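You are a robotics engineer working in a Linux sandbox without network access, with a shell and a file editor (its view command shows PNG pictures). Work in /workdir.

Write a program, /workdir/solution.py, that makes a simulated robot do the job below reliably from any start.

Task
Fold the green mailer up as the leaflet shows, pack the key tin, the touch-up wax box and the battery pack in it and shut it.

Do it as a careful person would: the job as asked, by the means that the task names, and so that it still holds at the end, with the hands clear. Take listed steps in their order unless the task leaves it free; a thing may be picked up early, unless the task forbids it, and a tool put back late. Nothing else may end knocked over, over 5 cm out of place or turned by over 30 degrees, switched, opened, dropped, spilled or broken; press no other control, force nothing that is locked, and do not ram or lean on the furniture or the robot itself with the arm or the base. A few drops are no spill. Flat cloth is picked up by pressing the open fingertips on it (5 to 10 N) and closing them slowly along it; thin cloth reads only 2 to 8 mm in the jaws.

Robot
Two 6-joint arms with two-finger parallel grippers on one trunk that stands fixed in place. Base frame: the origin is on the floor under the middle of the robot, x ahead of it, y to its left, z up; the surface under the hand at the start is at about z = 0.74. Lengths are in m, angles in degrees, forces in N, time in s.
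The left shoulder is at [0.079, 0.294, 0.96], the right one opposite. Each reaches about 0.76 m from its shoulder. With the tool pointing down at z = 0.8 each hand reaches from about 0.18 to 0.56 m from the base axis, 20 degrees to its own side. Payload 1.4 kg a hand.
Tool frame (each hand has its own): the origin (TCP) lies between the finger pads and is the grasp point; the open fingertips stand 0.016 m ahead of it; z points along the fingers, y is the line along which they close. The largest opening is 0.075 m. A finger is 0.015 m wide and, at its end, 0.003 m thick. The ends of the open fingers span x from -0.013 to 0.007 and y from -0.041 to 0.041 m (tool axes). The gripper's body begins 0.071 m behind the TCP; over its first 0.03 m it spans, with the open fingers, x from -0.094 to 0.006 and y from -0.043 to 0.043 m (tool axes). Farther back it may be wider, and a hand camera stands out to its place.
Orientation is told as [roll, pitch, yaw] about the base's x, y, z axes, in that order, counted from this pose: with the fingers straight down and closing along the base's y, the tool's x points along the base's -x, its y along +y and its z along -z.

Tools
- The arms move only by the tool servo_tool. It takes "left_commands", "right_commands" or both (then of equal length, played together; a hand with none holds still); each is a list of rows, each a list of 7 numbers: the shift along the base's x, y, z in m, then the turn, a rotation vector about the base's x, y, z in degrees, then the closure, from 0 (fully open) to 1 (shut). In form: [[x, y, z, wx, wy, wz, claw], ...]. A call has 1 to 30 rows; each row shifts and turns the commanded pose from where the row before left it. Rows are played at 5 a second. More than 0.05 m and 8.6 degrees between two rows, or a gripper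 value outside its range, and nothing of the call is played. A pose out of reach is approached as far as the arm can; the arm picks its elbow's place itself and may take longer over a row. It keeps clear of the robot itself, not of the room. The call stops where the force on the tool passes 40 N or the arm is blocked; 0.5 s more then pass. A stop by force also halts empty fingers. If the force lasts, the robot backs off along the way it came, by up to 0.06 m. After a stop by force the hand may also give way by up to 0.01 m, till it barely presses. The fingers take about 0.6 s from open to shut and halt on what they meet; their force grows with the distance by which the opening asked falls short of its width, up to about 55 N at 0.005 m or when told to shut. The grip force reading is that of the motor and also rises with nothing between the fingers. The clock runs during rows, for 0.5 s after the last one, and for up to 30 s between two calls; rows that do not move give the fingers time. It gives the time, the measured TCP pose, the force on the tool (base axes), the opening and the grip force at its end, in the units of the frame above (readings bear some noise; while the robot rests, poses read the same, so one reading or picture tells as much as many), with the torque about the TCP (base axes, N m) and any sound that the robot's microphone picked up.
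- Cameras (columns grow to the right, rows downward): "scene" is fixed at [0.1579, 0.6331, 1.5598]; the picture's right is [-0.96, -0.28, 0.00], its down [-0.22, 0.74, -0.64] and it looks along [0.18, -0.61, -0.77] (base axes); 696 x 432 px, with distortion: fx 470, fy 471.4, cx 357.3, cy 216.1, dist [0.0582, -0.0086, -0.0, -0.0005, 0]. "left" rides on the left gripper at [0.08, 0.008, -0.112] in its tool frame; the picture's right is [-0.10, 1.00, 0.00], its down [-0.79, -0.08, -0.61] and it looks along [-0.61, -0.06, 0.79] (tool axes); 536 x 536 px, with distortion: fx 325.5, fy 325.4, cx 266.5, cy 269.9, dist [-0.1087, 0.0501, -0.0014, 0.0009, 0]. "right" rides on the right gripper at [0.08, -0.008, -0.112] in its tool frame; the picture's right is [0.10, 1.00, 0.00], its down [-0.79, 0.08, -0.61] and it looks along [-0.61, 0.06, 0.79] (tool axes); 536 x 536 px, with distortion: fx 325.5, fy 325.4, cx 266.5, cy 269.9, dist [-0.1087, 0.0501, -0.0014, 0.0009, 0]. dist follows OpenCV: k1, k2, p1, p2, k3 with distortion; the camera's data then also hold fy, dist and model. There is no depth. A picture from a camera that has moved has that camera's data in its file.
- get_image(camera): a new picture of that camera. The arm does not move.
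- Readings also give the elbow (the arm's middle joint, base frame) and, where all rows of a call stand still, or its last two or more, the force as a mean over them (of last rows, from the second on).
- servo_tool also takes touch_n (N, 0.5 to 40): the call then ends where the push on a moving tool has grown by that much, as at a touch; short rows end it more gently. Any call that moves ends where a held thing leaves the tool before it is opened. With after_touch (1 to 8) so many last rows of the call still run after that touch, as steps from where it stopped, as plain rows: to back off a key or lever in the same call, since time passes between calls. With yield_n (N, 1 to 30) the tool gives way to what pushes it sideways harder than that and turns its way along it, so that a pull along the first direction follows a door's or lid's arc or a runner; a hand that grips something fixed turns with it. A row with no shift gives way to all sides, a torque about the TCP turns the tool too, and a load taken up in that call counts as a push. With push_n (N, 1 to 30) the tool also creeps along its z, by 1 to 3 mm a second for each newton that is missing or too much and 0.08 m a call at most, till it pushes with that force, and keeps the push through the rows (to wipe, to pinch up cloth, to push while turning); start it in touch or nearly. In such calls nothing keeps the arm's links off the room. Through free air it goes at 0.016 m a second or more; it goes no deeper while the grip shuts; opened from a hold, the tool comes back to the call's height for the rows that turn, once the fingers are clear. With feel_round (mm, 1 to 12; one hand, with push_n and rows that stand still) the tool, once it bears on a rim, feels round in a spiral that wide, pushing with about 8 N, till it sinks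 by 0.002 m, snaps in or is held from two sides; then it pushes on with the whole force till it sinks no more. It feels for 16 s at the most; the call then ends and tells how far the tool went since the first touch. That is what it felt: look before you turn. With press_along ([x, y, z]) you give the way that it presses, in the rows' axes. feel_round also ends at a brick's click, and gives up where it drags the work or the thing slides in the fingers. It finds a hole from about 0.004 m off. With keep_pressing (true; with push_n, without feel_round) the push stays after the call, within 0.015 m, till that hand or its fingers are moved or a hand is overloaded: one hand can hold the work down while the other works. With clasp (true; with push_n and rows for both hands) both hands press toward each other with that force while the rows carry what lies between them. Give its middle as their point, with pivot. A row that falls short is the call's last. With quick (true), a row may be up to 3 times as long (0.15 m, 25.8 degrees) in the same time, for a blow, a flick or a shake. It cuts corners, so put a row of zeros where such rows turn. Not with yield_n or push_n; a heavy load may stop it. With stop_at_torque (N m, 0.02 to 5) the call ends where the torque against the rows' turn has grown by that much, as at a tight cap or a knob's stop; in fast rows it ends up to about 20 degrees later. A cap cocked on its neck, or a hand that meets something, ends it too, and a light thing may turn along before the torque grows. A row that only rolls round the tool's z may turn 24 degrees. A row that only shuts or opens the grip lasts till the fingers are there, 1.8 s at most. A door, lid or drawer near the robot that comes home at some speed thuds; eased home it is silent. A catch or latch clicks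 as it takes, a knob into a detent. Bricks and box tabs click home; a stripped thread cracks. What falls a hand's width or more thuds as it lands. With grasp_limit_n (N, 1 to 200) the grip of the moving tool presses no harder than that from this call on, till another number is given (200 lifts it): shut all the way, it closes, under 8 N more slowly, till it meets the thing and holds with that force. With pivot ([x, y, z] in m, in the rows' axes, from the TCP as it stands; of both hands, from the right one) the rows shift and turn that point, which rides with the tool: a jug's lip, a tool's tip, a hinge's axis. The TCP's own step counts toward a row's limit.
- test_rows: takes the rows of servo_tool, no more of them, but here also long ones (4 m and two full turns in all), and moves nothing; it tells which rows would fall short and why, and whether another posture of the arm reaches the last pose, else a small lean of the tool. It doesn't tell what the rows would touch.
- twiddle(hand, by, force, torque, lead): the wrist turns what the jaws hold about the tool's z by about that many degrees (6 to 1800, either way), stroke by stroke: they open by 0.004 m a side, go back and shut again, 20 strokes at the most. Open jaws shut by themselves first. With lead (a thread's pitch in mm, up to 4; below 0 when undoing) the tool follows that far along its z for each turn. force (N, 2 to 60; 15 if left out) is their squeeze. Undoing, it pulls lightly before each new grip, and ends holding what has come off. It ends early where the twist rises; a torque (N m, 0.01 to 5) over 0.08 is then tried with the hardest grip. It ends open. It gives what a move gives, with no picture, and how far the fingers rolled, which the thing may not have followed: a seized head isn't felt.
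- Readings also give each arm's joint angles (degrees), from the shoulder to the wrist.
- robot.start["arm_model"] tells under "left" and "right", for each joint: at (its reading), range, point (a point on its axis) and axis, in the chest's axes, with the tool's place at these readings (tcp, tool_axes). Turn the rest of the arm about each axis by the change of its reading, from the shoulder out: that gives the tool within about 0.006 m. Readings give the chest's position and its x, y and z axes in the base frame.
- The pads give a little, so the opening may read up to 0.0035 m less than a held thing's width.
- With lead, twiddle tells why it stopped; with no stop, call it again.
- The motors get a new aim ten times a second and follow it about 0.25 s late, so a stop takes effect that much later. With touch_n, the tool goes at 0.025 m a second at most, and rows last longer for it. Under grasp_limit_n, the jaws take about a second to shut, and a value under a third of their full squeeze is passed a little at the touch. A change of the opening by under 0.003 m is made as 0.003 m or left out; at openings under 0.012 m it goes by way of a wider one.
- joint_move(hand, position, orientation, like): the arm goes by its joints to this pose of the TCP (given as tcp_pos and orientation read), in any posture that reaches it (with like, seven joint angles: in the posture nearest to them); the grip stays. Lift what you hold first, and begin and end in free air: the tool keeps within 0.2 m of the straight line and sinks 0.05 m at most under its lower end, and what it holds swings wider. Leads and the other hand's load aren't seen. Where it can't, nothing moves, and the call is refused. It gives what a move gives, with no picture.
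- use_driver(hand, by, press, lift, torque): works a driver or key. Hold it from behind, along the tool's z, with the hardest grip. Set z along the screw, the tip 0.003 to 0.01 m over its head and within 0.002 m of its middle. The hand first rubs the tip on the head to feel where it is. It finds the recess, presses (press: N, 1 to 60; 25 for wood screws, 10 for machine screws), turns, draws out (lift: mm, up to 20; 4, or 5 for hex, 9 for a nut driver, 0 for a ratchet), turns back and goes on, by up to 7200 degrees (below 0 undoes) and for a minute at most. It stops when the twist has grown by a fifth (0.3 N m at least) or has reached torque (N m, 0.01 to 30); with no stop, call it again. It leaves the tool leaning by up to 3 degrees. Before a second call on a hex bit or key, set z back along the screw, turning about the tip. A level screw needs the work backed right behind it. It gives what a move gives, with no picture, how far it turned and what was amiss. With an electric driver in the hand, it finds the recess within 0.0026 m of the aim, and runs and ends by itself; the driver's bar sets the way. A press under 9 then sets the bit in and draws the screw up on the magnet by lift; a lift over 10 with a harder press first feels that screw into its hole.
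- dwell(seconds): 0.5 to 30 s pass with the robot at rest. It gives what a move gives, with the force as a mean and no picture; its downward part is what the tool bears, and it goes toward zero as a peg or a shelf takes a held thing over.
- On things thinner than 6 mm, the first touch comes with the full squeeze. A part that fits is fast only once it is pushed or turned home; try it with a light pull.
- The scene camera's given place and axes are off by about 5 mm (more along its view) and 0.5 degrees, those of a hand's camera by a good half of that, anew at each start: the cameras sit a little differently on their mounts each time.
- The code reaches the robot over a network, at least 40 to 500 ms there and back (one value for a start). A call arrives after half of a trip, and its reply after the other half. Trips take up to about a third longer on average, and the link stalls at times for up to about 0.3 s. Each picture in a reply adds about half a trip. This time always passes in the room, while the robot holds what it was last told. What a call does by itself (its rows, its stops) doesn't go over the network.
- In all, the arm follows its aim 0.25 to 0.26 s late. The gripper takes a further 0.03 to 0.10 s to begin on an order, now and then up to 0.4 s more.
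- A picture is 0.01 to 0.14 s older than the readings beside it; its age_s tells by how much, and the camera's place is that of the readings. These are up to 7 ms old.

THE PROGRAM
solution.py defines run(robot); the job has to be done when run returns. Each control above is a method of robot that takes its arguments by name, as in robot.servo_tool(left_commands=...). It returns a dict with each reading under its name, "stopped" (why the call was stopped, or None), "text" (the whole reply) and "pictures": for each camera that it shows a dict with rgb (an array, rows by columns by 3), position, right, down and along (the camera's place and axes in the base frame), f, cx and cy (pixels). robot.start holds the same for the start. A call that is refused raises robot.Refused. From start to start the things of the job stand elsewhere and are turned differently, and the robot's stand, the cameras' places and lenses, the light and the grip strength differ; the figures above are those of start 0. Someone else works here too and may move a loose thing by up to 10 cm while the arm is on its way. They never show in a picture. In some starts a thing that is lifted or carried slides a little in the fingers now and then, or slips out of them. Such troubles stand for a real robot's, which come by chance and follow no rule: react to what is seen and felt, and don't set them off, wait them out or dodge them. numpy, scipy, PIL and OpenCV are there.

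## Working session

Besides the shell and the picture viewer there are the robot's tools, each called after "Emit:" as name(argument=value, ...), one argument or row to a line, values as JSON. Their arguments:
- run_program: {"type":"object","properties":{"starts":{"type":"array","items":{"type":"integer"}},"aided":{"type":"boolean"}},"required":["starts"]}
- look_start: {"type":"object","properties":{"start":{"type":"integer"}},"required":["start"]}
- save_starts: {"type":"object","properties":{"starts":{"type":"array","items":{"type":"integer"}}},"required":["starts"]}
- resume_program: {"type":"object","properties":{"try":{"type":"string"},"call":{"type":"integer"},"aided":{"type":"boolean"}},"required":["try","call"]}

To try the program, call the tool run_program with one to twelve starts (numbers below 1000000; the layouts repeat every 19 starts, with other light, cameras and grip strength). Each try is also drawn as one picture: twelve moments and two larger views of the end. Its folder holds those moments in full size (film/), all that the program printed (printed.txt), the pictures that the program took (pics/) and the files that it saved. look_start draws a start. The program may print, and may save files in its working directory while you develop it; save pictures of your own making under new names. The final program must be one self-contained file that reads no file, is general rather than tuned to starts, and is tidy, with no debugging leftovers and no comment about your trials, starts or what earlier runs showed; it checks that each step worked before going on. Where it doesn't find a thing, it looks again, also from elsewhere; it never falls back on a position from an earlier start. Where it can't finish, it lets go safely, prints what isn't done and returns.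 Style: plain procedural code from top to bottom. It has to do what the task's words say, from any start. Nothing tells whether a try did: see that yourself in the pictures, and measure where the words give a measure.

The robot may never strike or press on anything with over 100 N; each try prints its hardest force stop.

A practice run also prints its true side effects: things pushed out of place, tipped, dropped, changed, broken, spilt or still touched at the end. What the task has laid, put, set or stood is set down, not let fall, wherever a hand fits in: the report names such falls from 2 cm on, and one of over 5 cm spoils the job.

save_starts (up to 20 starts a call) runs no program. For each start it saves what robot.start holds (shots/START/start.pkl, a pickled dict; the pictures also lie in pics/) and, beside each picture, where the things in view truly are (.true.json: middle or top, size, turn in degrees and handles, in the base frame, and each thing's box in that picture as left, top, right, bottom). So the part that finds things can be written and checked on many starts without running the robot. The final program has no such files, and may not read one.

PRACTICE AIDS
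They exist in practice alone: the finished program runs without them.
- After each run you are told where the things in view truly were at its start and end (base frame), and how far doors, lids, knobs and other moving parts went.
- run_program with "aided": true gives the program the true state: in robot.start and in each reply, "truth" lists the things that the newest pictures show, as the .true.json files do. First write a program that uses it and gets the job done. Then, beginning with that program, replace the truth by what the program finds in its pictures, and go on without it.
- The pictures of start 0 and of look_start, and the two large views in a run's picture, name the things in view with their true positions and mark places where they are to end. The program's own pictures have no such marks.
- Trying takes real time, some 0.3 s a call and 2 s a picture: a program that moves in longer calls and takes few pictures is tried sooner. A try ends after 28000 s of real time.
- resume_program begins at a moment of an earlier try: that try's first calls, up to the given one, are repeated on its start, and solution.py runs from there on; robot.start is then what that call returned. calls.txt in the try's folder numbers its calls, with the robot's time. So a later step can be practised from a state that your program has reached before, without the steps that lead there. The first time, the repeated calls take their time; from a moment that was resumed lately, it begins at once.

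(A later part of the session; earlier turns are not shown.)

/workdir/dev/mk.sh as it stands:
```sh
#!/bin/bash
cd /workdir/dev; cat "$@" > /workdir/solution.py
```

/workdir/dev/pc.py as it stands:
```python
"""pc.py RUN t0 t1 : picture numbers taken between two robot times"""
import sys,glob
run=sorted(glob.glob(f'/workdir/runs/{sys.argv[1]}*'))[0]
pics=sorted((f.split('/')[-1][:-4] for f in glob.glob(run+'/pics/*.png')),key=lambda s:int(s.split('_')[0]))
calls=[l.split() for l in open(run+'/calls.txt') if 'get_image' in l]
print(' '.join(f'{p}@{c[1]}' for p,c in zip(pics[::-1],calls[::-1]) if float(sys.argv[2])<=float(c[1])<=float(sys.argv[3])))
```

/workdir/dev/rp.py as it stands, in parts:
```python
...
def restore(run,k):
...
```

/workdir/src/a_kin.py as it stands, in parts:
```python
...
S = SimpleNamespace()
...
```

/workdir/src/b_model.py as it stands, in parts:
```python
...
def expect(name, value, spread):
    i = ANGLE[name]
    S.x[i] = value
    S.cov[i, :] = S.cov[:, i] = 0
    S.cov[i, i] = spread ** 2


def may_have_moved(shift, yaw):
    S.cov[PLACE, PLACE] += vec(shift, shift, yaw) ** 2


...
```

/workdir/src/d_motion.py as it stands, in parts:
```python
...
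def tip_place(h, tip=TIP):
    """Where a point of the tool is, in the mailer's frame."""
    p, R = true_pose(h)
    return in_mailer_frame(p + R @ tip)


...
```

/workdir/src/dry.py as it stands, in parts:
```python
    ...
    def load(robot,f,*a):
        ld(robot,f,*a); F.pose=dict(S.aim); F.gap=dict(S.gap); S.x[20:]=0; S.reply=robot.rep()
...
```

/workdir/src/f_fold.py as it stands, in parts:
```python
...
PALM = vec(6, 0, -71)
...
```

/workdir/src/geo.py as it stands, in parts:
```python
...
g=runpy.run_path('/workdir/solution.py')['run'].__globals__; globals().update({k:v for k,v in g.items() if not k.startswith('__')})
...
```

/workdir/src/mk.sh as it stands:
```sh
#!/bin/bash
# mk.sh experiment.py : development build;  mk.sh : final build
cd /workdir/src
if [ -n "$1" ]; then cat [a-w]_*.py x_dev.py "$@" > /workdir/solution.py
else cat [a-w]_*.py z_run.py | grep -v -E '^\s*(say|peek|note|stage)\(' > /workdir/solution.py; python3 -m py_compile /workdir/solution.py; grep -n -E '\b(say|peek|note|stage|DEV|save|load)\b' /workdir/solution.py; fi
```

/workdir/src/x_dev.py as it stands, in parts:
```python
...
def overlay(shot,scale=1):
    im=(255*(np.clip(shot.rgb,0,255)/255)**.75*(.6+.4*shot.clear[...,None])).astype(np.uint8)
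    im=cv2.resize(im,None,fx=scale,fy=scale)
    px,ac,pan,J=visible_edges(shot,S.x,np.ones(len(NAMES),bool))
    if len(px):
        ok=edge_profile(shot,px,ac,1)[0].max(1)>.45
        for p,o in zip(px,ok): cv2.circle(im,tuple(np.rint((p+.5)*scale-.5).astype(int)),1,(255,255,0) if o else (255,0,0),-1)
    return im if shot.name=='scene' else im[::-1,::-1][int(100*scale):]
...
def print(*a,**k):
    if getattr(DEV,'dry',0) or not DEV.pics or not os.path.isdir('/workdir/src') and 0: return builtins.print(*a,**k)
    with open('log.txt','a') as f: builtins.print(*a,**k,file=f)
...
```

```bash
cd /workdir; for r in 074_start167 074_start164; do awk '/DONE folding the left ears/{f=1} f{print} /DONE locking the right/{exit}' runs/$r/log.txt | cut -c1-170 | head -60; done; sed -n 372,425p src/f_fold.py
```

```text
== DONE folding the left ears in t 320.8 call 198
== DONE squaring the box up t 320.8 call 198
 #38 l t326 203/249 d[0 0 0] box[419  33  -1] T[416 31 -2] 
   l t329 aim[-32.8  59.4 -15.6] at[-8.8 44.3  0.5] F[-2.  1. 23.] gap0.0
 #39 r t331 150/182 d[0 0 2] box[419  34  -1] T[416 31 -2] 
   r t339 aim[ 24.  -77.7  54.5] at[ 29.6 -74.   60.3] F[ 1. -0.  3.] gap50.6
  TRUE  Rbe=90 Rfe=89 Rinn=90 Rout=90 Rtop=15
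   l t346 aim[-26.4 104.4  20.6] at[-12.8 102.   28.1] F[-2.  1. 11.] gap2.3
  TRUE  Lfe=86 Rbe=88 Rinn=98 Rout=87 Rtop=13 x=409 y=34 yaw=-6
   l t355 aim[ -9.5 107.6  11.4] at[ 13.5 101.8  30.2] F[-4.  2. 22.] gap2.5
  TRUE  Lbe=85 Lfe=76 Lout=2 Rinn=102 Rout=85 Rtop=11 x=422 y=32 yaw=1
   r t357 aim[ 24. -93.  28.] at[ 29.7 -87.3  34.4] F[-2.  2.  5.] gap22.3
  TRUE  Rbe=90 Rinn=136 Rout=90 Rtop=21
  pinch r t358 aim[ 24. -93.  28.] at[ 29.6 -91.4  34. ] F[1. 0. 3.] gap10.1
  TRUE  Rinn=127 Rtop=49
   r t361 aim[-39.  -95.5  66. ] at[-33.3 -92.9  73.5] F[-3. -1. 10.] gap9.9
  TRUE  Rinn=121 Rtop=58
   r t363 aim[ -52.1 -105.1   53.1] at[-34.3 -93.7  69.9] F[-5.  1. 25.] gap9.7
  TRUE  Lfe=74 Rinn=112 Rtop=68
   r t364 aim[ -61.8 -112.2   44.6] at[-37.8 -96.5  64. ] F[-3.  1. 26.] gap9.9
  TRUE  back=86 Rinn=104 Rtop=77
 !! 365.6 None {'heard': 'click, click'}
   r t366 aim[ -68.7 -117.3   39.1] at[-38.  -97.4  62.3] F[-2.  3. 30.] gap9.9
  TRUE  Rinn=99 Rtop=81
 #40 lrlr t374 615/748 d[-6  6  0] box[426  27   0] T[427 24 0] Lfe=74/72 Rout=90
== DONE locking the right side t 373.5 call 237
== DONE folding the left ears in t 397.3 call 233
== DONE squaring the box up t 397.3 call 233
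 #43 l t402 194/243 d[0 0 1] box[411  17  -1] T[422 16 -1] Ltop=5/1
   l t405 aim[-32.   60.4 -15.7] at[-7.7 44.1 -0.5] F[-3.  1. 26.] gap0.0
 #44 r t408 166/187 d[0 0 2] box[411  17  -1] T[422 16 -1] Ltop=5/1
   r t416 aim[ 24.  -77.8  54.5] at[ 29.6 -73.1  62.1] F[-3. -4.  4.] gap50.0
  TRUE  front=78 Rbe=91 Rfe=90 Rinn=89 Rout=90 Rtop=14
   l t424 aim[-26.1 105.   20.6] at[-14.2 103.5  25.6] F[-2. -0. 11.] gap2.4
  TRUE  Lfe=86 Rbe=88 Rinn=98 Rout=87 Rtop=12 x=417 y=20 yaw=-4
   l t433 aim[ -8.8 108.4  11.6] at[ 16.  103.5  29.6] F[-7.  0. 19.] gap2.4
  TRUE  Lbe=86 Lfe=79 Rinn=102 Rout=85 Rtop=10 x=429 y=18 yaw=3
   r t437 aim[ 24. -93.  28.] at[ 32.3 -85.5  36.2] F[-0.  2.  6.] gap20.6
  TRUE  back=85 Lbe=84 Rinn=133 Rout=90 Rtop=25 x=432
  pinch r t438 aim[ 24. -93.  28.] at[ 32.4 -89.1  35.2] F[2. 1. 7.] gap10.5
  TRUE  Rinn=127 Rtop=49 y=20
   r t441 aim[-39.  -95.5  66. ] at[-31.7 -91.4  73.7] F[-4.  0. 10.] gap10.5
  TRUE  Rinn=121 Rtop=58
   r t443 aim[ -52.2 -104.8   53.7] at[-33.7 -92.2  69.9] F[-2.  1. 24.] gap10.1
  TRUE  Rinn=115 Rtop=64
 !! 444.6 None {'heard': 'click, click'}
   r t445 aim[ -62.  -111.6   45.7] at[-36.2 -93.1  66.1] F[-2. -2. 25.] gap10.5
  TRUE  Rinn=100 Rtop=80
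 #45 lrlr t454 641/734 d[-4  6  1] box[421  14   2] T[435 12 2] Ltop=5/1 Rout=89 Rtop=90/81 Rinn=90/98
== DONE locking the right side t 453.9 call 272
        say(h); peek(h)
        expect(ear, 75, 6)
        if loose:
            expect(wall, 73 - 5 * s, 6)
        p, axes = pose(62, 0, 84, 44, 6)
        glide(h, [pose(e, np.interp(e, (80, most), (0, 3)), 86) for e in np.linspace(most - 12, 72, 6)]
              + [(p, axes), (p + spot(h, -15, 20, 70), axes)], 14)
        may_have_moved(3, 1)
        peek(h)


def press_ear(h, wall):
    """Grips an ear and presses it down, which stands its wall upright."""
    s, ear = 1 if wall == "back" else -1, "%s %s ear" % (h, wall)

    def pose(slope, force, e=86, back=0.0):
        R, angles = upright(h, 29 + s * (slope - 70) / 2, 4), {wall: slope, ear: e}
        return pushing(h, on_panel(ear, spot(h, s * 88, 139, 0), angles) - back * R[:, 2], R, -UP * force)

    start = angle(wall)
    glide(h, [(*pose(start, 0, 78, 55), 36), pose(start, 0, 78, 25), pose(start, 0, 80)], 20)
    set_gap(h, 0, grasp_limit_n=30)
    glide(h, [pose(a, force) for a, force in zip(np.linspace(start, 92, 5), (0, 3, 6, 9, 11))], 8)
    say(h); peek(h)


def let_go(h, gap=36.0, distance=50.0):
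    p, R = true_pose(h)
    glide(h, [(p, R), (p, R, gap), (p, R), (p + distance * UP, R)], 25)


def roll_pose(h, y, z, roll, gap, inward=0.0, up=0.0):
    R = upright(h, np.interp(y, (100, 180), (42, 24)), roll)
    return (*pushing(h, spot(h, 24, y, z), R, spot(h, 0, -inward, up), pad(-SIDE[h], gap)), gap)


def raise_side(h):
    """Raises a side wall from under its outer crease and turns its inner half loosely over the ears."""
    swing(h, roll_pose(h, 245, 75, 45, 0)[:2], 0)
    confirm(h)
    glide(h, [roll_pose(h, y, z, 45, 0) for y, z in ((243, 12), (190, 9), (178, 11))], 14)
    glide(h, [roll_pose(h, *row) for row in (
        (170, 30, 45, 0, 1, 1), (157, 51, 42, 0, 1, 1), (143, 67, 40, 20, 1, 1),
        (112, 86, 40, 60), (85, 98, 40, 75), (61, 99, 39, 75), (55, 84, 31, 62), (53, 66, 16, 54), (53, 58, 8, 50))], 8)


def squeeze(h, force):
    """Changes the force of a grip. The gripper leaves small changes out, so it may have to open a little first."""
    set_gap(h, 0, grasp_limit_n=force)
    if (S.reply[h + "_grasp_force"] > 22) != (force > 22):
        set_gap(h, S.reply[h + "_finger_gap"] * 1000 + 4)
        set_gap(h, 0, grasp_limit_n=force)
```

```bash
cd /workdir; python3 dev/pc.py 074_start153 436 472; python3 dev/pc.py 074_start153 553 592; python3 dev/pc.py 074_start153 671 682
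```

```text
307_right@469.1 301_right@461.7 297_right@455.4 295_right@454.0 292_right@451.5 289_right@448.0 287_right@446.6 285_right@445.0 282_right@443.2 280_right@441.2 277_right@437.9 275_right@436.0
398_right@589.1 395_right@586.2 391_right@582.5 389_right@581.2 387_right@579.8 384_right@576.8 381_right@573.6 379_right@572.1 377_right@570.6 374_right@567.6 371_right@564.7 369_right@563.2 367_right@561.6 365_right@559.8 363_right@557.8 359_right@554.6 357_right@553.2
456_right@680.2 454_right@678.4 452_right@676.4 449_right@672.7 447_right@671.3
```

```bash
cd /workdir; python3 - <<'EOF'
import cv2,numpy as np,glob
ims=[]
for k in (277,282,289,301,359,365,371,391,449,452,454,456):
    f=glob.glob(f'runs/074_start153/pics/{k:03d}_right.png')[0]; im=cv2.imread(f); im=(255*(im/255)**.55).astype(np.uint8)[::-1,::-1][150:,70:470].copy()
    im=cv2.resize(im,None,fx=.95,fy=.95); cv2.putText(im,str(k),(4,16),0,.55,(0,255,255),2); ims.append(im)
cv2.imwrite('v/a.png',np.vstack([np.hstack(ims[i:i+4]) for i in (0,4,8)]))
EOF
```

```text
(no output)
```

View /workdir/v/a.png

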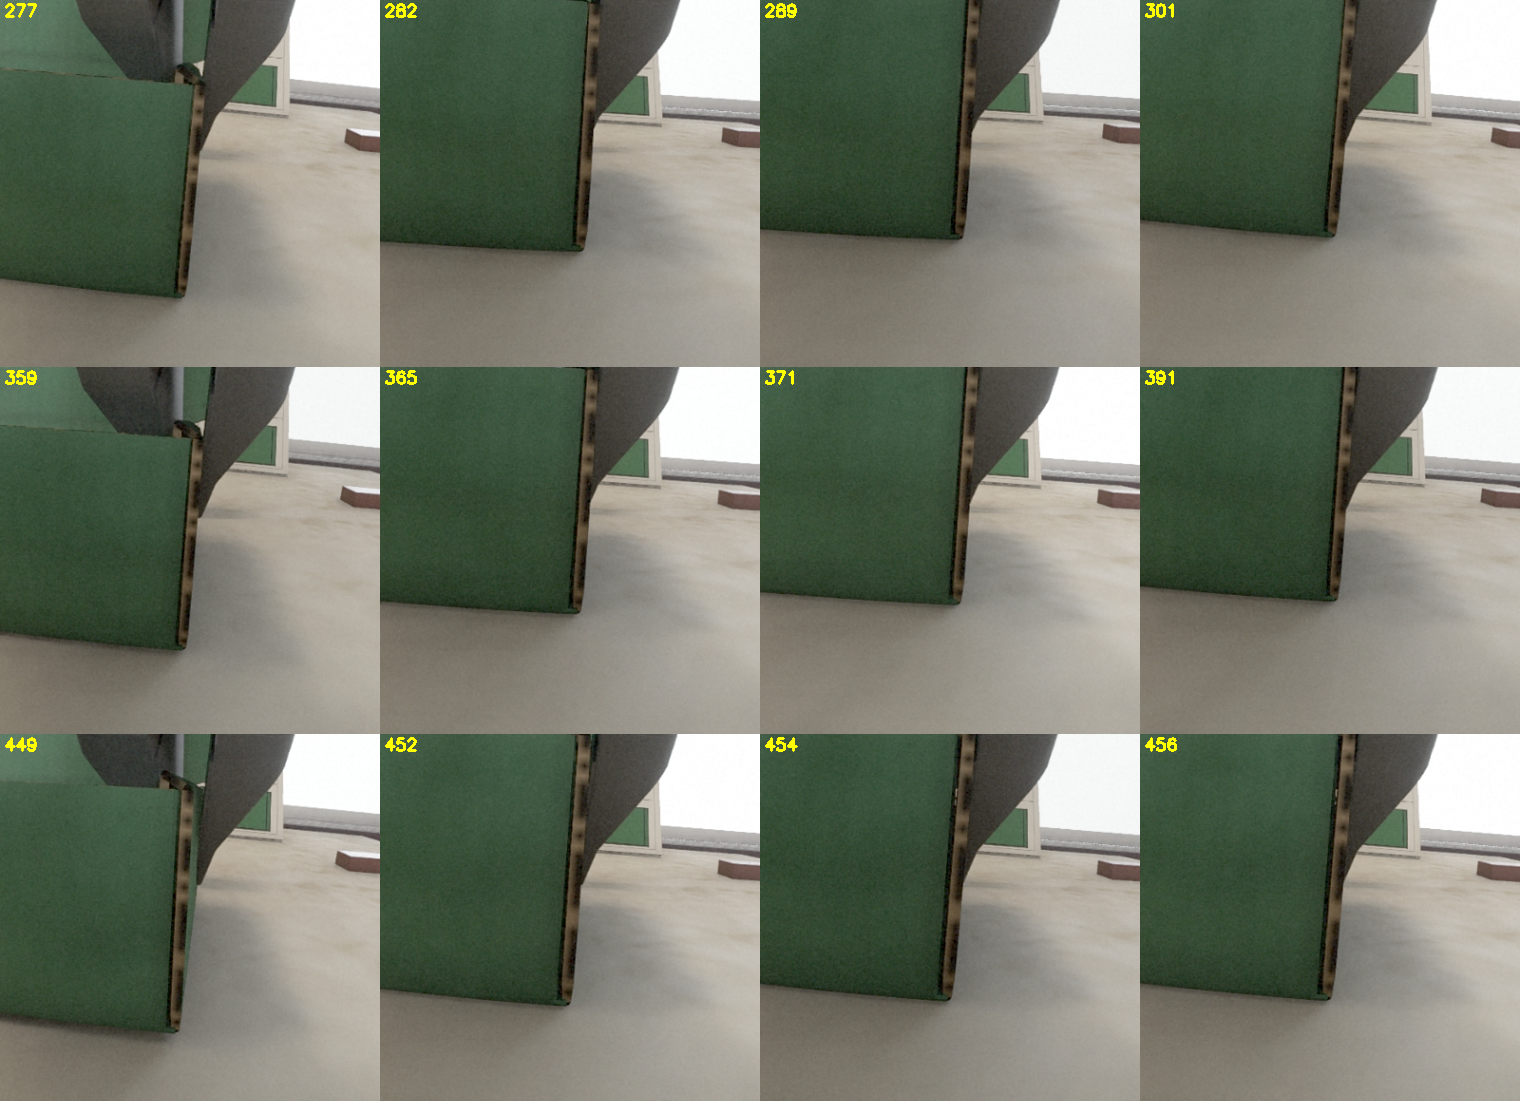

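```bash
cd /workdir; cat > dev/lk.py <<'EOF'
import glob,re,sys
import numpy as np
pats=sys.argv[1:] or ['068','073','074']
for d in sorted(sum([glob.glob(f'runs/{p}*') for p in pats],[])):
    try: L=open(d+'/log.txt').read().split('\n')
    except: continue
    T={}; est=None; cur=None
    def flush():
        global cur
        if cur: print(cur['head'],' '.join(cur['s']))
        cur=None
    for i,l in enumerate(L):
        if l.startswith(' #'):
            flush(); m=re.search(r'box\[\s*(-?\d+)\s+(-?\d+)\s+(-?\d+)\](?: T\[(\S+) (\S+) (\S+)\])?',l)
            if m.group(4): est=np.array([float(x) for x in m.groups()[3:]]); T.update(x=est[0],y=est[1],yaw=est[2])
        if l.startswith('  TRUE'):
            for k,v in re.findall(r'(\w+)=(-?\d+)',l): T[k]=float(v)
            if cur and cur['wait']:
                H=cur['h'].upper(); cur['s'].append(cur['wait']%T.get(H+'top',0)); cur['wait']=None
                if cur['new']: cur['head']+=f" dx{T['x']-est[0]:3.0f} dy{T['y']-est[1]:3.0f} dyaw{T['yaw']-est[2]:3.0f}"; cur['new']=False
        m=re.match(r'\s+(pinch )?([lr]) t\d+ aim\[(.*?)\] at\[(.*?)\] F\[(.*?)\] gap(\S+)',l)
        if m:
            at=np.array(m.group(4).split(),float); F=np.array(m.group(5).split(),float)
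            if m.group(1):
                if not cur: cur=dict(head=f"{d[5:8]}_{d[-3:]} {m.group(2)}",h=m.group(2),s=[],new=True,wait=None)
                cur['wait']='|%.0f'
            elif cur and m.group(2)==cur['h']: cur['wait']=f"{F[2]:.0f}N:%.0f"+(f"({at[0]:.0f},{abs(at[1]):.0f},{at[2]:.0f})" if len(cur['s'])==3 else '')
        if cur and 'click' in l: cur['s'].append('CLICK')
        if cur and 'limit' in l: cur['s'].append('X')
    flush()
EOF
python3 dev/lk.py | cut -c1-210
```

```text
068_115 r dx  7 dy  0 dyaw  4 |56 12N:60 23N:62 27N:64(-38,96,66) 27N:69 30N:72 CLICK |81
068_115 l dx  0 dy  0 dyaw  0 |56 22N:67 CLICK 30N:82(-37,94,70) 28N:82
068_120 r dx  8 dy  0 dyaw  4 |56 10N:60 19N:62 24N:66(-36,95,69) 27N:69 28N:76 CLICK |82
068_120 l dx  2 dy  0 dyaw  0 |46 11N:57 21N:67 CLICK 24N:80
068_122 r dx 10 dy  3 dyaw  5 |52 11N:59 9N:60 17N:60(-37,95,68) 22N:63 23N:63 |66 19N:71 23N:73 24N:75 |80 CLICK 17N:80
068_122 l dx  0 dy  0 dyaw  0 |54 26N:59 27N:59 32N:59(-30,92,72) 34N:59 X X |59 24N:80 CLICK 32N:80
068_125 r dx  5 dy  2 dyaw  2 |55 11N:60 14N:60 21N:69(-33,94,68) 23N:74 29N:74 CLICK |81
068_125 l dx  0 dy  0 dyaw  0 |46 21N:58 27N:71 26N:75(-38,95,66) CLICK 26N:80
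068_126 r dx  5 dy  2 dyaw  3 |54 25N:59 27N:59 35N:59(-32,92,71) 33N:61 37N:61 |61 24N:72 25N:72 29N:77 CLICK |81
068_126 l dx  0 dy  0 dyaw  0 |54 22N:60 21N:60 25N:60(-34,95,68) 27N:62 33N:62 |73 24N:78 26N:78 CLICK 31N:81
068_129 r dx 10 dy  2 dyaw  6 |56 17N:62 28N:66 30N:68(-39,96,65) CLICK 35N:82
068_129 l dx  0 dy  0 dyaw  0 |49 14N:59 27N:71 CLICK 26N:80
068_131 r dx  8 dy  2 dyaw  4 |56 14N:62 27N:65 28N:65(-41,97,64) 30N:80 34N:80 |82 26N:82 31N:87 35N:90 |90 25N:90 28N:90 37N:90 |90 32N:90 X
068_131 l dx  0 dy  0 dyaw  0 |56 20N:60 27N:75 26N:79(-39,96,65) CLICK 32N:79
073_116 r dx 12 dy  6 dyaw  6 |52 11N:58 27N:61 26N:61(-37,93,66) 29N:67 34N:69 |69 29N:69 32N:69 38N:69 |71 30N:71 34N:71 X CLICK |80
073_116 l dx  0 dy  0 dyaw  0 |55 9N:59 10N:59 17N:62(-33,95,68) 23N:67 24N:68 |74 22N:77 22N:77 CLICK 20N:80
073_118 r dx  6 dy  0 dyaw  4 |49 9N:58 20N:62 26N:69(-37,96,66) 28N:73 CLICK 30N:81
073_118 l dx  0 dy -1 dyaw  0 |53 19N:63 29N:63 36N:65(-37,98,64) X CLICK X |81
073_121 r dx  2 dy  3 dyaw  1 |55 17N:61 26N:67 31N:76(-37,96,65) CLICK X
073_121 l dx  0 dy  0 dyaw  0 |51 17N:61 CLICK 25N:81(-35,94,70) 28N:81
073_124 r dx  9 dy  1 dyaw  3 |57 13N:60 26N:67 30N:69(-38,97,65) 32N:69 37N:72 |72 34N:72 38N:75 X CLICK |80
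073_124 l dx  0 dy  0 dyaw  0 |54 18N:61 26N:74 26N:78(-38,96,66) CLICK 29N:80
073_132 r dx  8 dy -2 dyaw  5 |56 7N:60 20N:68 25N:71(-36,99,66) CLICK 28N:81
073_132 l dx  0 dy  0 dyaw  0 |52 11N:58 26N:73 CLICK 26N:80
073_133 r dx  9 dy  4 dyaw  3 |55 14N:60 24N:71 CLICK 25N:81
073_133 l dx  0 dy -1 dyaw  0 |52 12N:59 23N:62 26N:70(-37,95,68) 24N:75 25N:76 CLICK |80
073_136 r dx  4 dy  2 dyaw  2 |56 15N:60 26N:64 27N:69(-36,96,66) 31N:73 37N:77 CLICK |81
073_136 l dx  0 dy -1 dyaw  0 |55 25N:59 28N:59 X X |59 X |61 34N:75 X |75 CLICK
073_138 r dx  6 dy  1 dyaw  4 |57 19N:69 CLICK 27N:81(-36,94,69) 30N:81
073_138 l dx  1 dy  0 dyaw  0 |54 27N:59 27N:59 29N:59(-31,94,73) 33N:59 34N:61 |61 25N:69 28N:75 31N:78 CLICK |81
073_142 r dx  8 dy  0 dyaw  4 |50 14N:58 25N:70 26N:80(-36,96,66) CLICK 26N:80
073_142 l dx  0 dy  0 dyaw  0 |53 11N:58 24N:70 25N:76(-36,97,65) 24N:78 CLICK 33N:83
073_147 r dx  3 dy  2 dyaw  1 |55 23N:60 26N:60 31N:60(-34,95,69) 32N:61 34N:61 |61 CLICK 25N:80
073_147 l dx  0 dy  0 dyaw  0 |51 11N:58 23N:63 26N:72(-36,96,64) 25N:77 28N:80 |80 24N:80 27N:80 32N:82 |82 24N:83 26N:83 33N:83 |85 26N:85 30N:85 34N:85
073_149 r dx 10 dy  2 dyaw  4 |53 18N:61 28N:64 25N:74(-37,97,65) CLICK 32N:74
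073_149 l dx  0 dy  0 dyaw  0 |55 9N:59 17N:64 22N:80(-35,93,66) CLICK 25N:80
074_153 r dx 15 dy  5 dyaw  6 |56 8N:60 22N:63 26N:65(-37,94,65) 26N:71 33N:71 |73 26N:73 33N:73 X |73 X |71 X
074_153 r dx 10 dy  3 dyaw  5 |58 8N:58 22N:61 25N:61(-40,96,66) 26N:62 30N:64 |64 25N:64 27N:64 38N:64 |64 25N:64 30N:64 36N:64 |64 35N:64 X
074_153 r dx  5 dy  3 dyaw  2 |60 12N:65 23N:80 CLICK 27N:80
074_153 l dx  0 dy  0 dyaw  0 |54 24N:59 27N:59 33N:59(-33,95,73) 31N:59 34N:61 |61 24N:69 26N:69 30N:69 |74 24N:80 CLICK 26N:80
074_156 r dx 10 dy  3 dyaw  5 |55 8N:60 13N:60 23N:63(-40,93,67) 24N:65 24N:72 |74 24N:74 25N:74 33N:74 |74 24N:74 24N:74 31N:74 |74 24N:73 26N:73 38N:73
074_156 r dx  9 dy  4 dyaw  5 |61 8N:63 15N:63 24N:66(-41,94,68) 27N:67 36N:67 |70 27N:70 29N:70 X X |75 CLICK X
074_156 l dx  0 dy  0 dyaw  0 |55 19N:60 28N:67 26N:80(-38,95,65) 29N:80 38N:83 |83 25N:83 29N:84 37N:90 |90 32N:90 33N:90 X |90 X
074_158 r dx 13 dy  1 dyaw  7 |56 11N:60 23N:62 25N:64(-36,96,66) 29N:64 35N:73 CLICK |83
074_158 l dx  0 dy  0 dyaw  0 |55 13N:60 24N:65 26N:68(-39,97,65) CLICK 26N:90
074_159 r dx  3 dy  3 dyaw  1 |56 11N:60 21N:65 25N:71(-38,96,67) 26N:73 31N:76 CLICK |81
074_159 l dx  0 dy  0 dyaw  0 |50 16N:58 24N:74 CLICK 26N:80
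074_160 r dx  9 dy  5 dyaw  5 |55 11N:59 26N:61 29N:61(-39,96,65) 33N:61 X X |69 X |72 CLICK
074_160 l dx  0 dy  0 dyaw  0 |56 15N:60 26N:66 26N:72(-37,96,66) 25N:76 30N:78 CLICK |80
074_161 r dx 11 dy  3 dyaw  6 |52 10N:54 19N:60 26N:62(-38,95,68) 24N:65 30N:69 CLICK |82
074_161 l dx  1 dy  0 dyaw  0 |55 24N:62 27N:73 CLICK 36N:80 X
074_163 r dx  7 dy  2 dyaw  2 |54 10N:60 18N:63 23N:74(-36,94,67) CLICK 24N:80
074_163 l dx  0 dy -1 dyaw  0 |53 28N:59 27N:59 X X |59 X |59 36N:70 X CLICK |82
074_164 r dx 10 dy  4 dyaw  4 |49 10N:58 24N:64 CLICK 25N:80
074_164 l dx  0 dy  0 dyaw  0 |52 13N:59 28N:63 30N:66(-38,97,64) 30N:76 CLICK 33N:80
074_165 r dx  9 dy  0 dyaw  3 |48 11N:56 16N:61 25N:69(-35,95,65) 25N:69 34N:69 |71 27N:71 31N:71 X |71 CLICK 37N:86
074_165 l dx  0 dy  0 dyaw  0 |53 10N:60 15N:60 25N:69(-34,95,66) 24N:75 23N:77 CLICK |81
074_167 r dx  6 dy  1 dyaw  3 |49 10N:58 25N:68 26N:77(-38,96,64) CLICK 30N:81
074_167 l dx  0 dy  0 dyaw  0 |51 10N:58 20N:62 25N:70(-38,96,67) CLICK 23N:80
074_168 r dx  9 dy  3 dyaw  4 |56 12N:61 26N:72 26N:76(-38,95,65) 32N:80 CLICK 34N:80
074_168 l dx  0 dy  0 dyaw  0 |55 18N:60 26N:67 26N:76(-37,96,65) CLICK 27N:80
074_169 r dx 11 dy  2 dyaw  5 |57 15N:60 28N:63 26N:63(-41,95,65) 33N:68 CLICK 33N:80
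074_169 l dx  0 dy  0 dyaw  0 |56 20N:62 24N:74 CLICK 26N:81
```

```bash
cd /workdir; cat dev/rp.py; cat dev/ed.py; cat runs/074_start153/pics/277_right.json | head -c 900; echo; ls runs/074_start153 | head -30; grep -n -B2 -A22 "^def roll_side" src/f_fold.py; grep -n -A32 "^def check_side" src/z_run.py
```

```text
"""replay helpers"""
import sys; sys.path.insert(0,'/workdir/src')
from geo import *
import pickle,glob
def restore(run,k):
    run=sorted(glob.glob(f"/workdir/runs/{run}*"))[0]
    x0,c0,seen,reply,sh,unsure,truth=pickle.load(open(f'{run}/o{k:03d}.pkl','rb'))
    if len(x0)==61: x0=np.insert(x0,3,0); c0=np.insert(np.insert(c0,3,0,0),3,0,1)
    S.reply=reply; shots=[]
    for name,lens,q,gap in sh:
        S.x,S.cov,S.seen_at=x0.copy(),c0.copy(),dict(seen)
        s=g['_make']({'pictures':{name:lens}},name); s.q,s.gap=q,gap; S.x,S.cov,S.seen_at=x0.copy(),c0.copy(),dict(seen); s.clear=clear_view(s); shots.append(s)
    T={TN[n[13:]]:t['now'] for n,t in truth.items() if n[13:] in TN and 'now' in t}; m=truth.get('green mailer')
    return shots,unsure,T,(np.array([m['centre'][0]*1000,m['centre'][1]*1000,m['yaw']+90]) if m else None)
def report(tag,q,T,m,lim=3.5):
    print(tag,f'q{q:.2f} {S.found.sum():.0f}/{S.shown.sum():.0f}',np.round(S.x[:3]-m).astype(int) if m is not None else '',' '.join(f'{short(n)}={angle(n):.0f}/{v:.0f}' for n,v in T.items() if abs(angle(n)-v)>lim))
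def show(shots,f='/workdir/v/a.png',scale=1.5):
    ims=[overlay(s,scale) for s in shots]; H=max(i.shape[0] for i in ims)
    cv2.imwrite(f,np.hstack([np.pad(i,((0,H-i.shape[0]),(0,0),(0,0))) for i in ims])[...,::-1])
import re,os
os.chdir('/workdir/src')
def sub(f,a,b,n=1):
    s=open(f).read(); assert s.count(a)>=1,(f,a[:60]); assert n==0 or s.count(a)==n,(f,a[:60],s.count(a)); open(f,'w').write(s.replace(a,b))
def func(f,name,new):
    s=open(f).read(); m=re.search(r'^def %s\(.*?(?=^\n\n|\Z)'%name,s,re.S|re.M); assert m,name
    open(f,'w').write(s[:m.start()]+(new.strip('\n')+'\n' if new else '')+s[m.end()+(0 if new else 2):])
{"position": [0.3147, -0.0799, 0.811], "right": [-0.0661, 0.9971, -0.0387], "down": [0.1477, 0.0482, 0.9879], "along": [0.9868, 0.0596, -0.1504], "f": 325.5, "cx": 266.5, "cy": 269.9, "fy": 325.4, "dist": [-0.1087, 0.0501, -0.0014, 0.0009, 0], "model": "radial", "age_s": 0.03}
c142.pkl
c160.pkl
c170.pkl
c194.pkl
c218.pkl
c297.pkl
c383.pkl
c420.pkl
c444.pkl
c499.pkl
c518.pkl
c56.pkl
c565.pkl
c586.pkl
c599.pkl
c618.pkl
c648.pkl
c658.pkl
c699.pkl
c712.pkl
c75.pkl
c94.pkl
calls.txt
film
film.png
log.pkl
log.txt
o001.jpg
o001.pkl
o002.jpg
466-
467-
468:def roll_side(h):
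469-    """Rolls a side wall over its ears and locks it. For the first side the other hand stands the end walls
470-    upright by their other ears; for the second the first side does."""
471-    o = OTHER[h]
472-    first = not is_locked(o)
473-    if first:
474-        hold(o, spot(o, 0, 40, 0), upright(o, 25, 5))
475-    else:
476-        hold_side(o)
477-    raise_side(h)
478-    say(h); peek(h)
479-    if first:
480-        back_out(o, 100)
481-        press_ear(o, "front")
482-        let_go(o)
483-        press_ear(o, "back")
484-    lock_side(h)
485-    let_go(o, 36, 70)
486-    let_go(h, 36, 70)
98:def check_side(h):
99-    """Looks at a side wall after a try to lock it. One that has sprung open may have any shape."""
100-    survey(h + " outer")
101-    if not is_locked(h):
102-        for name, value, spread in (("top", 25, 10), ("inner", 65, 15), ("front ear", 72, 10), ("back ear", 72, 10)):
103-            expect(h + " " + name, value, spread)
104-        may_have_bent(0 if is_locked(OTHER[h]) else 9, "front", "back")
105-        survey(h + " outer")
106-
107-
108-def fold_sides(goal):
109-    ears = {h: (h + " front ear", h + " back ear") for h in HANDS}
110-    for h in ("right", "left"):
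111-        achieve("folding the %s ears in" % h, lambda: min(map(angle, ears[h])) >= 60,
112-                lambda count: turn_ears_in(h, goal, 142 + 4 * count, 60), lambda: survey(*ears[h]))
113-    for h in ("right", "left"):
114-        def roll(count):
115-            """Once the end walls are upright, the side wall jams under an ear that stands out."""
116-            most, enough = (158, 78) if is_locked(OTHER[h]) else (146, 60)
117-            if angle(h + " outer") < 25 and min(map(angle, ears[h])) < enough:
118-                turn_ears_in(h, goal, most, enough)
119-                survey(*ears[h])
120-            square_box(goal)
121-            roll_side(h)
122-
123-        achieve("locking the %s side" % h, lambda: is_locked(h), roll, lambda: check_side(h))
124-
125-
126-def pack_things():
127-    for thing in S.things:
128-        achieve("packing the " + thing.name, lambda: is_packed(thing), lambda count: pack(thing),
129-                lambda: is_packed(thing) or find_things([thing]), 4)
130-    survey()
```

```bash
cd /workdir/src; ./mk.sh z_run.py; cat geo.py; cat > /workdir/dev/lv.py <<'EOF'
import sys,re,json
sys.path.insert(0,'/workdir/dev')
from rp import *
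from multiprocessing import Pool
def one(d):
    out=[]
    L=open(d+'/log.txt').read().split('\n'); log=pickle.load(open(d+'/log.pkl','rb'))
    pics=sorted((f.split('/')[-1][:-4] for f in glob.glob(d+'/pics/*.png')),key=lambda s:int(s.split('_')[0]))
    calls=[l.split() for l in open(d+'/calls.txt') if 'get_image' in l]
    P=[(float(c[1]),p) for p,c in zip(pics[::-1],calls[::-1])][::-1]
    T={}; fresh=False
    for i,l in enumerate(L):
        if l.startswith(' #'):
            k=int(l.split()[0][1:]); fresh=True; m=re.search(r'T\[(\S+) (\S+) (\S+)\]',l)
            if m: t0=np.array(m.groups(),float); T.update(x=t0[0],y=t0[1],yaw=t0[2])
        if l.startswith('  TRUE'): T.update({a:float(v) for a,v in re.findall(r'(\w+)=(-?\d+)',l)})
        if l.startswith('  pinch') and fresh:
            fresh=False; h='left' if l.split()[1]=='l' else 'right'; t=float(l.split()[2][1:])
            T.update({a:float(v) for a,v in re.findall(r'(\w+)=(-?\d+)',L[i+1])})
            shots,_,_,_=restore(d.split('/')[-1],k); g['_track'](shots,.33); x0=S.x.copy()
            j=int(np.argmin([abs(r['time']-t) for a,r in log])); S.reply=log[j][1]
            tp,name=min((p for p in P if p[0]>=S.reply['time']),key=lambda p:p[0])
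            lens=json.load(open(f'{d}/pics/{name}.json')); lens['rgb']=cv2.imread(f'{d}/pics/{name}.png')[...,::-1].copy()
            for n,v,s in (('outer',90,.5),('top',54,3),('inner',125,3),('front ear',90,.5),('back ear',90,.5)): expect(h+' '+n,v,s)
            expect('front',88.5,1); expect('back',87,2)
            may_have_moved(*((8,4) if h=='right' else (2,1)))
            shot=g['_make']({'pictures':{h:lens}},h); a=tip_place(h); q=g['_track']([shot],.33)
            ats=[]
            for aim,r in log[j+1:j+8]:
                S.reply=r; p=tip_place(h,PALM)
                if p[2]<76 and r[h+'_finger_gap']<.015 and r[h+'_contact_force'][2]>5: ats.append(f"{r[h+'_contact_force'][2]:.0f}N({p[0]:.0f},{abs(p[1]):.0f},{p[2]:.0f})")
            S.reply=log[j][1]
            out.append(f"{d[-12:-9]}_{d[-3:]} {h[0]} {S.found.sum():.0f}/{S.shown.sum():.0f} est{np.round(S.x[:3]-x0[:3]).astype(int)} true{(np.array([T['x'],T['y'],T['yaw']])-t0).astype(int)} tip{np.round(tip_place(h)-a).astype(int)} "+' '.join(ats[:4]))
            cv2.imwrite(f'/workdir/v/lv_{d[-3:]}_{k}.jpg',overlay(shot)[...,::-1])
    return out
if __name__=='__main__':
    ds=sorted(sum([glob.glob(f'/workdir/runs/{p}*') for p in sys.argv[1:]],[]))
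    with Pool(4) as p:
        for o in p.map(one,ds):
            for l in o: builtins_print(l) if 0 else sys.stdout.write(l+'\n')
EOF
cd /workdir; nproc; time python3 dev/lv.py 073 074 2>&1 | tail -60
```

```text
import runpy,numpy as np,textwrap,re
from scipy.spatial import cKDTree
g=runpy.run_path('/workdir/solution.py')['run'].__globals__; globals().update({k:v for k,v in g.items() if not k.startswith('__')})
_s=open('/workdir/src/dry.py').read(); exec(textwrap.dedent(_s[_s.index('    def bx('):_s.index('    def where')]))
begin_estimate(); S.x[:3]=390,0,0
def setang(**k):
    for n,v in k.items(): S.x[ANGLE[n.replace('_',' ')]]=v
def clear(C,names,skip=()):
    Fr=panel_frames(S.x); P=np.vstack([v for k,v in C.items() if k not in skip]); best=99,None
    for nm in names:
        t,R=Fr[nm]; Q=(P-t)@R; Q=Q[np.abs(Q[:,2])<25]
        if len(Q): best=min(best,(pd(Q,OUTLINES[NAMES.index(nm)]).min(),nm))
    return best
def plate(C):
    P=np.vstack(list(C.values())); return np.hypot(np.maximum(P[:,0]-165,0),np.maximum(np.maximum(P[:,2]-845,800-P[:,2]),0)).min()
def table(C): return min(v[:,2].min() for k,v in C.items() if k not in('f+','f-'))-740
import builtins; print=builtins.print; g['DEV'].pics=False
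2
073_116 r 1/10 est[1 0 0] true[12  6  6] tip[-2 -1 -1] 11N(-34,90,72) 27N(-36,91,69) 26N(-39,94,65) 29N(-40,94,62)
073_116 l 10/10 est[0 0 0] true[0 0 0] tip[ 2 -1  2] 10N(-28,93,72) 17N(-31,94,69) 23N(-32,96,66)
073_118 r 6/8 est[2 0 1] true[6 0 4] tip[-4 -1 -1] 9N(-37,92,72) 20N(-38,93,69) 26N(-41,95,65) 28N(-42,96,63)
073_118 l 0/0 est[0 0 0] true[ 0 -1  0] tip[0 0 0] 19N(-32,94,71) 29N(-35,95,68) 36N(-37,97,64) 18N(-30,94,69)
073_121 r 0/0 est[0 0 0] true[2 3 1] tip[0 0 0] 17N(-33,91,74) 26N(-35,93,70) 31N(-37,96,65) 16N(-31,91,72)
073_121 l 8/9 est[0 0 0] true[0 0 0] tip[1 0 1] 17N(-34,94,73) 25N(-34,94,70) 28N(-38,97,64) 27N(-38,97,65)
073_124 r 7/8 est[1 0 1] true[9 1 3] tip[-2  0  0] 13N(-35,93,73) 26N(-36,94,70) 30N(-40,97,64) 32N(-41,97,63)
073_124 l 0/0 est[0 0 0] true[0 0 0] tip[0 0 0] 18N(-34,93,73) 26N(-34,94,70) 26N(-38,96,66) 29N(-39,97,63)
073_132 r 0/0 est[0 0 0] true[ 8 -2  5] tip[0 0 0] 7N(-32,95,73) 20N(-33,96,70) 25N(-36,99,66) 28N(-37,100,63)
073_132 l 0/0 est[0 0 0] true[0 0 0] tip[0 0 0] 11N(-34,92,72) 26N(-35,92,69) 26N(-38,94,64) 26N(-38,94,65)
073_133 r 4/10 est[1 0 1] true[9 4 3] tip[-2 -1 -1] 14N(-36,92,73) 24N(-37,92,69) 25N(-40,94,63) 27N(-39,95,63)
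073_133 l 6/10 est[0 0 0] true[ 0 -1  0] tip[0 0 0] 12N(-33,94,75) 23N(-34,94,72) 26N(-37,95,69) 24N(-39,96,66)
073_136 r 0/0 est[0 0 0] true[4 2 2] tip[0 0 0] 15N(-32,92,74) 26N(-33,93,71) 27N(-37,96,66) 31N(-37,96,64)
073_136 l 0/0 est[0 0 0] true[ 0 -1  0] tip[0 0 0] 28N(-31,93,73)
073_138 r 0/0 est[0 0 0] true[6 1 4] tip[0 0 0] 19N(-36,94,72) 27N(-37,94,69) 30N(-40,97,64) 28N(-40,97,63)
073_138 l 0/0 est[0 0 0] true[1 0 0] tip[0 0 0] 27N(-30,94,75) 29N(-31,95,73) 33N(-32,96,71)
073_142 r 0/0 est[0 0 0] true[8 0 4] tip[0 0 0] 14N(-33,92,72) 25N(-34,94,69) 26N(-36,96,66) 26N(-37,97,63)
073_142 l 9/9 est[0 0 0] true[0 0 0] tip[ 1 -1  1] 11N(-30,94,73) 24N(-32,94,70) 25N(-35,97,66) 24N(-36,97,64)
073_147 r 0/0 est[0 0 0] true[3 2 1] tip[0 0 0] 26N(-33,93,73) 31N(-34,95,69) 32N(-35,95,67)
073_147 l 0/0 est[0 0 0] true[0 0 0] tip[0 0 0] 11N(-31,93,73) 23N(-33,93,70) 26N(-36,96,65) 25N(-37,96,63)
073_149 r 0/0 est[0 0 0] true[10  2  4] tip[0 0 0] 18N(-33,93,72) 28N(-35,93,69) 25N(-37,97,65) 32N(-37,97,62)
073_149 l 0/0 est[0 0 0] true[0 0 0] tip[0 0 0] 9N(-30,91,75) 17N(-33,92,70) 22N(-35,93,66) 25N(-36,94,64)
074_153 r 0/0 est[0 0 0] true[15  5  6] tip[0 0 0] 8N(-33,91,74) 22N(-35,92,69) 26N(-37,94,65) 26N(-40,95,61)
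074_153 r 0/0 est[0 0 0] true[10  3  5] tip[0 0 0] 8N(-37,94,72) 22N(-38,94,69) 25N(-40,96,66) 26N(-43,98,62)
074_153 r 0/0 est[0 0 0] true[5 3 2] tip[0 0 0] 12N(-36,93,72) 23N(-37,93,69) 27N(-41,96,64) 26N(-41,96,64)
074_153 l 0/0 est[0 0 0] true[0 0 0] tip[0 0 0] 27N(-32,95,75) 33N(-33,95,73) 31N(-35,97,71)
074_156 r 0/0 est[0 0 0] true[10  3  5] tip[0 0 0] 13N(-37,91,70) 23N(-40,93,67) 24N(-41,94,64)
074_156 r 0/0 est[0 0 0] true[9 4 5] tip[0 0 0] 8N(-37,90,74) 15N(-38,91,71) 24N(-41,94,68) 27N(-42,94,64)
074_156 l 0/0 est[0 0 0] true[0 0 0] tip[0 0 0] 19N(-33,93,73) 28N(-35,94,69) 26N(-38,95,65) 29N(-39,97,63)
074_158 r 4/11 est[3 0 1] true[13  1  7] tip[-7 -2 -2] 11N(-37,91,73) 23N(-38,93,71) 25N(-42,96,65) 29N(-42,97,64)
074_158 l 0/0 est[0 0 0] true[0 0 0] tip[0 0 0] 13N(-34,94,72) 24N(-36,95,69) 26N(-39,97,65) 26N(-40,98,62)
074_159 r 11/11 est[0 0 0] true[3 3 1] tip[0 0 0] 11N(-34,92,74) 21N(-35,93,71) 25N(-38,96,67) 26N(-39,97,64)
074_159 l 0/0 est[0 0 0] true[0 0 0] tip[0 0 0] 16N(-33,94,73) 24N(-34,94,69) 26N(-38,96,64) 26N(-38,97,64)
074_160 r 7/13 est[ 2 -1  1] true[9 5 5] tip[-3  1 -1] 11N(-37,90,73) 26N(-39,92,70) 29N(-42,94,64) 33N(-43,95,63)
074_160 l 0/0 est[0 0 0] true[0 0 0] tip[0 0 0] 15N(-33,94,73) 26N(-34,95,70) 26N(-37,96,66) 25N(-38,97,64)
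074_161 r 10/10 est[1 0 2] true[11  3  6] tip[-3  0  0] 10N(-38,90,76) 19N(-39,91,71) 26N(-42,93,68) 24N(-42,95,65)
074_161 l 0/0 est[0 0 0] true[1 0 0] tip[0 0 0] 24N(-31,92,71) 27N(-33,93,67) 36N(-34,94,63)
074_163 r 0/0 est[0 0 0] true[7 2 2] tip[0 0 0] 10N(-31,91,73) 18N(-33,92,70) 23N(-36,94,67) 24N(-36,95,64)
074_163 l 0/0 est[0 0 0] true[ 0 -1  0] tip[0 0 0] 27N(-30,93,74) 6N(-23,89,75) 6N(-23,90,75)
074_164 r 0/0 est[0 0 0] true[10  4  4] tip[0 0 0] 10N(-32,91,74) 24N(-34,92,70) 25N(-36,93,66) 25N(-36,94,66)
074_164 l 0/0 est[0 0 0] true[0 0 0] tip[0 0 0] 13N(-34,94,73) 28N(-35,95,69) 30N(-39,97,64) 30N(-40,97,63)
074_165 r 0/0 est[0 0 0] true[9 0 3] tip[0 0 0] 11N(-30,92,76) 16N(-33,93,70) 25N(-35,95,65) 25N(-37,96,62)
074_165 l 0/0 est[0 0 0] true[0 0 0] tip[0 0 0] 10N(-30,93,73) 15N(-32,94,70) 25N(-34,95,66) 24N(-35,96,65)
074_167 r 0/0 est[0 0 0] true[6 1 3] tip[0 0 0] 10N(-33,93,73) 25N(-34,94,70) 26N(-38,97,64) 30N(-38,97,62)
074_167 l 0/0 est[0 0 0] true[0 0 0] tip[0 0 0] 10N(-33,94,75) 20N(-35,94,71) 25N(-37,97,67) 23N(-38,97,65)
074_168 r 7/10 est[1 0 1] true[9 3 4] tip[-2  0  0] 12N(-35,91,73) 26N(-36,92,69) 26N(-40,95,65) 32N(-40,95,63)
074_168 l 0/0 est[0 0 0] true[0 0 0] tip[0 0 0] 18N(-34,94,71) 26N(-35,94,69) 26N(-37,96,65) 27N(-39,97,62)
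074_169 r 0/0 est[0 0 0] true[11  2  5] tip[0 0 0] 15N(-35,92,73) 28N(-36,92,70) 26N(-41,95,65) 33N(-41,96,63)
074_169 l 0/0 est[0 0 0] true[0 0 0] tip[0 0 0] 20N(-35,95,71) 24N(-35,96,69) 26N(-38,98,65) 26N(-37,98,65)
real	0m14.582s
user	0m26.679s
sys	0m0.542s
```

```bash
cd /workdir; python3 - <<'EOF'
import cv2,glob,numpy as np
fs=sorted(glob.glob('v/lv_153_*'))[:3]+sorted(glob.glob('v/lv_161_*'))+sorted(glob.glob('v/lv_158_*'))[:1]
ims=[cv2.imread(f) for f in fs]
cv2.imwrite('v/a.png',np.vstack([np.hstack(ims[:3]),np.hstack(ims[3:6])]))
EOF
```

```text
(no output)
```

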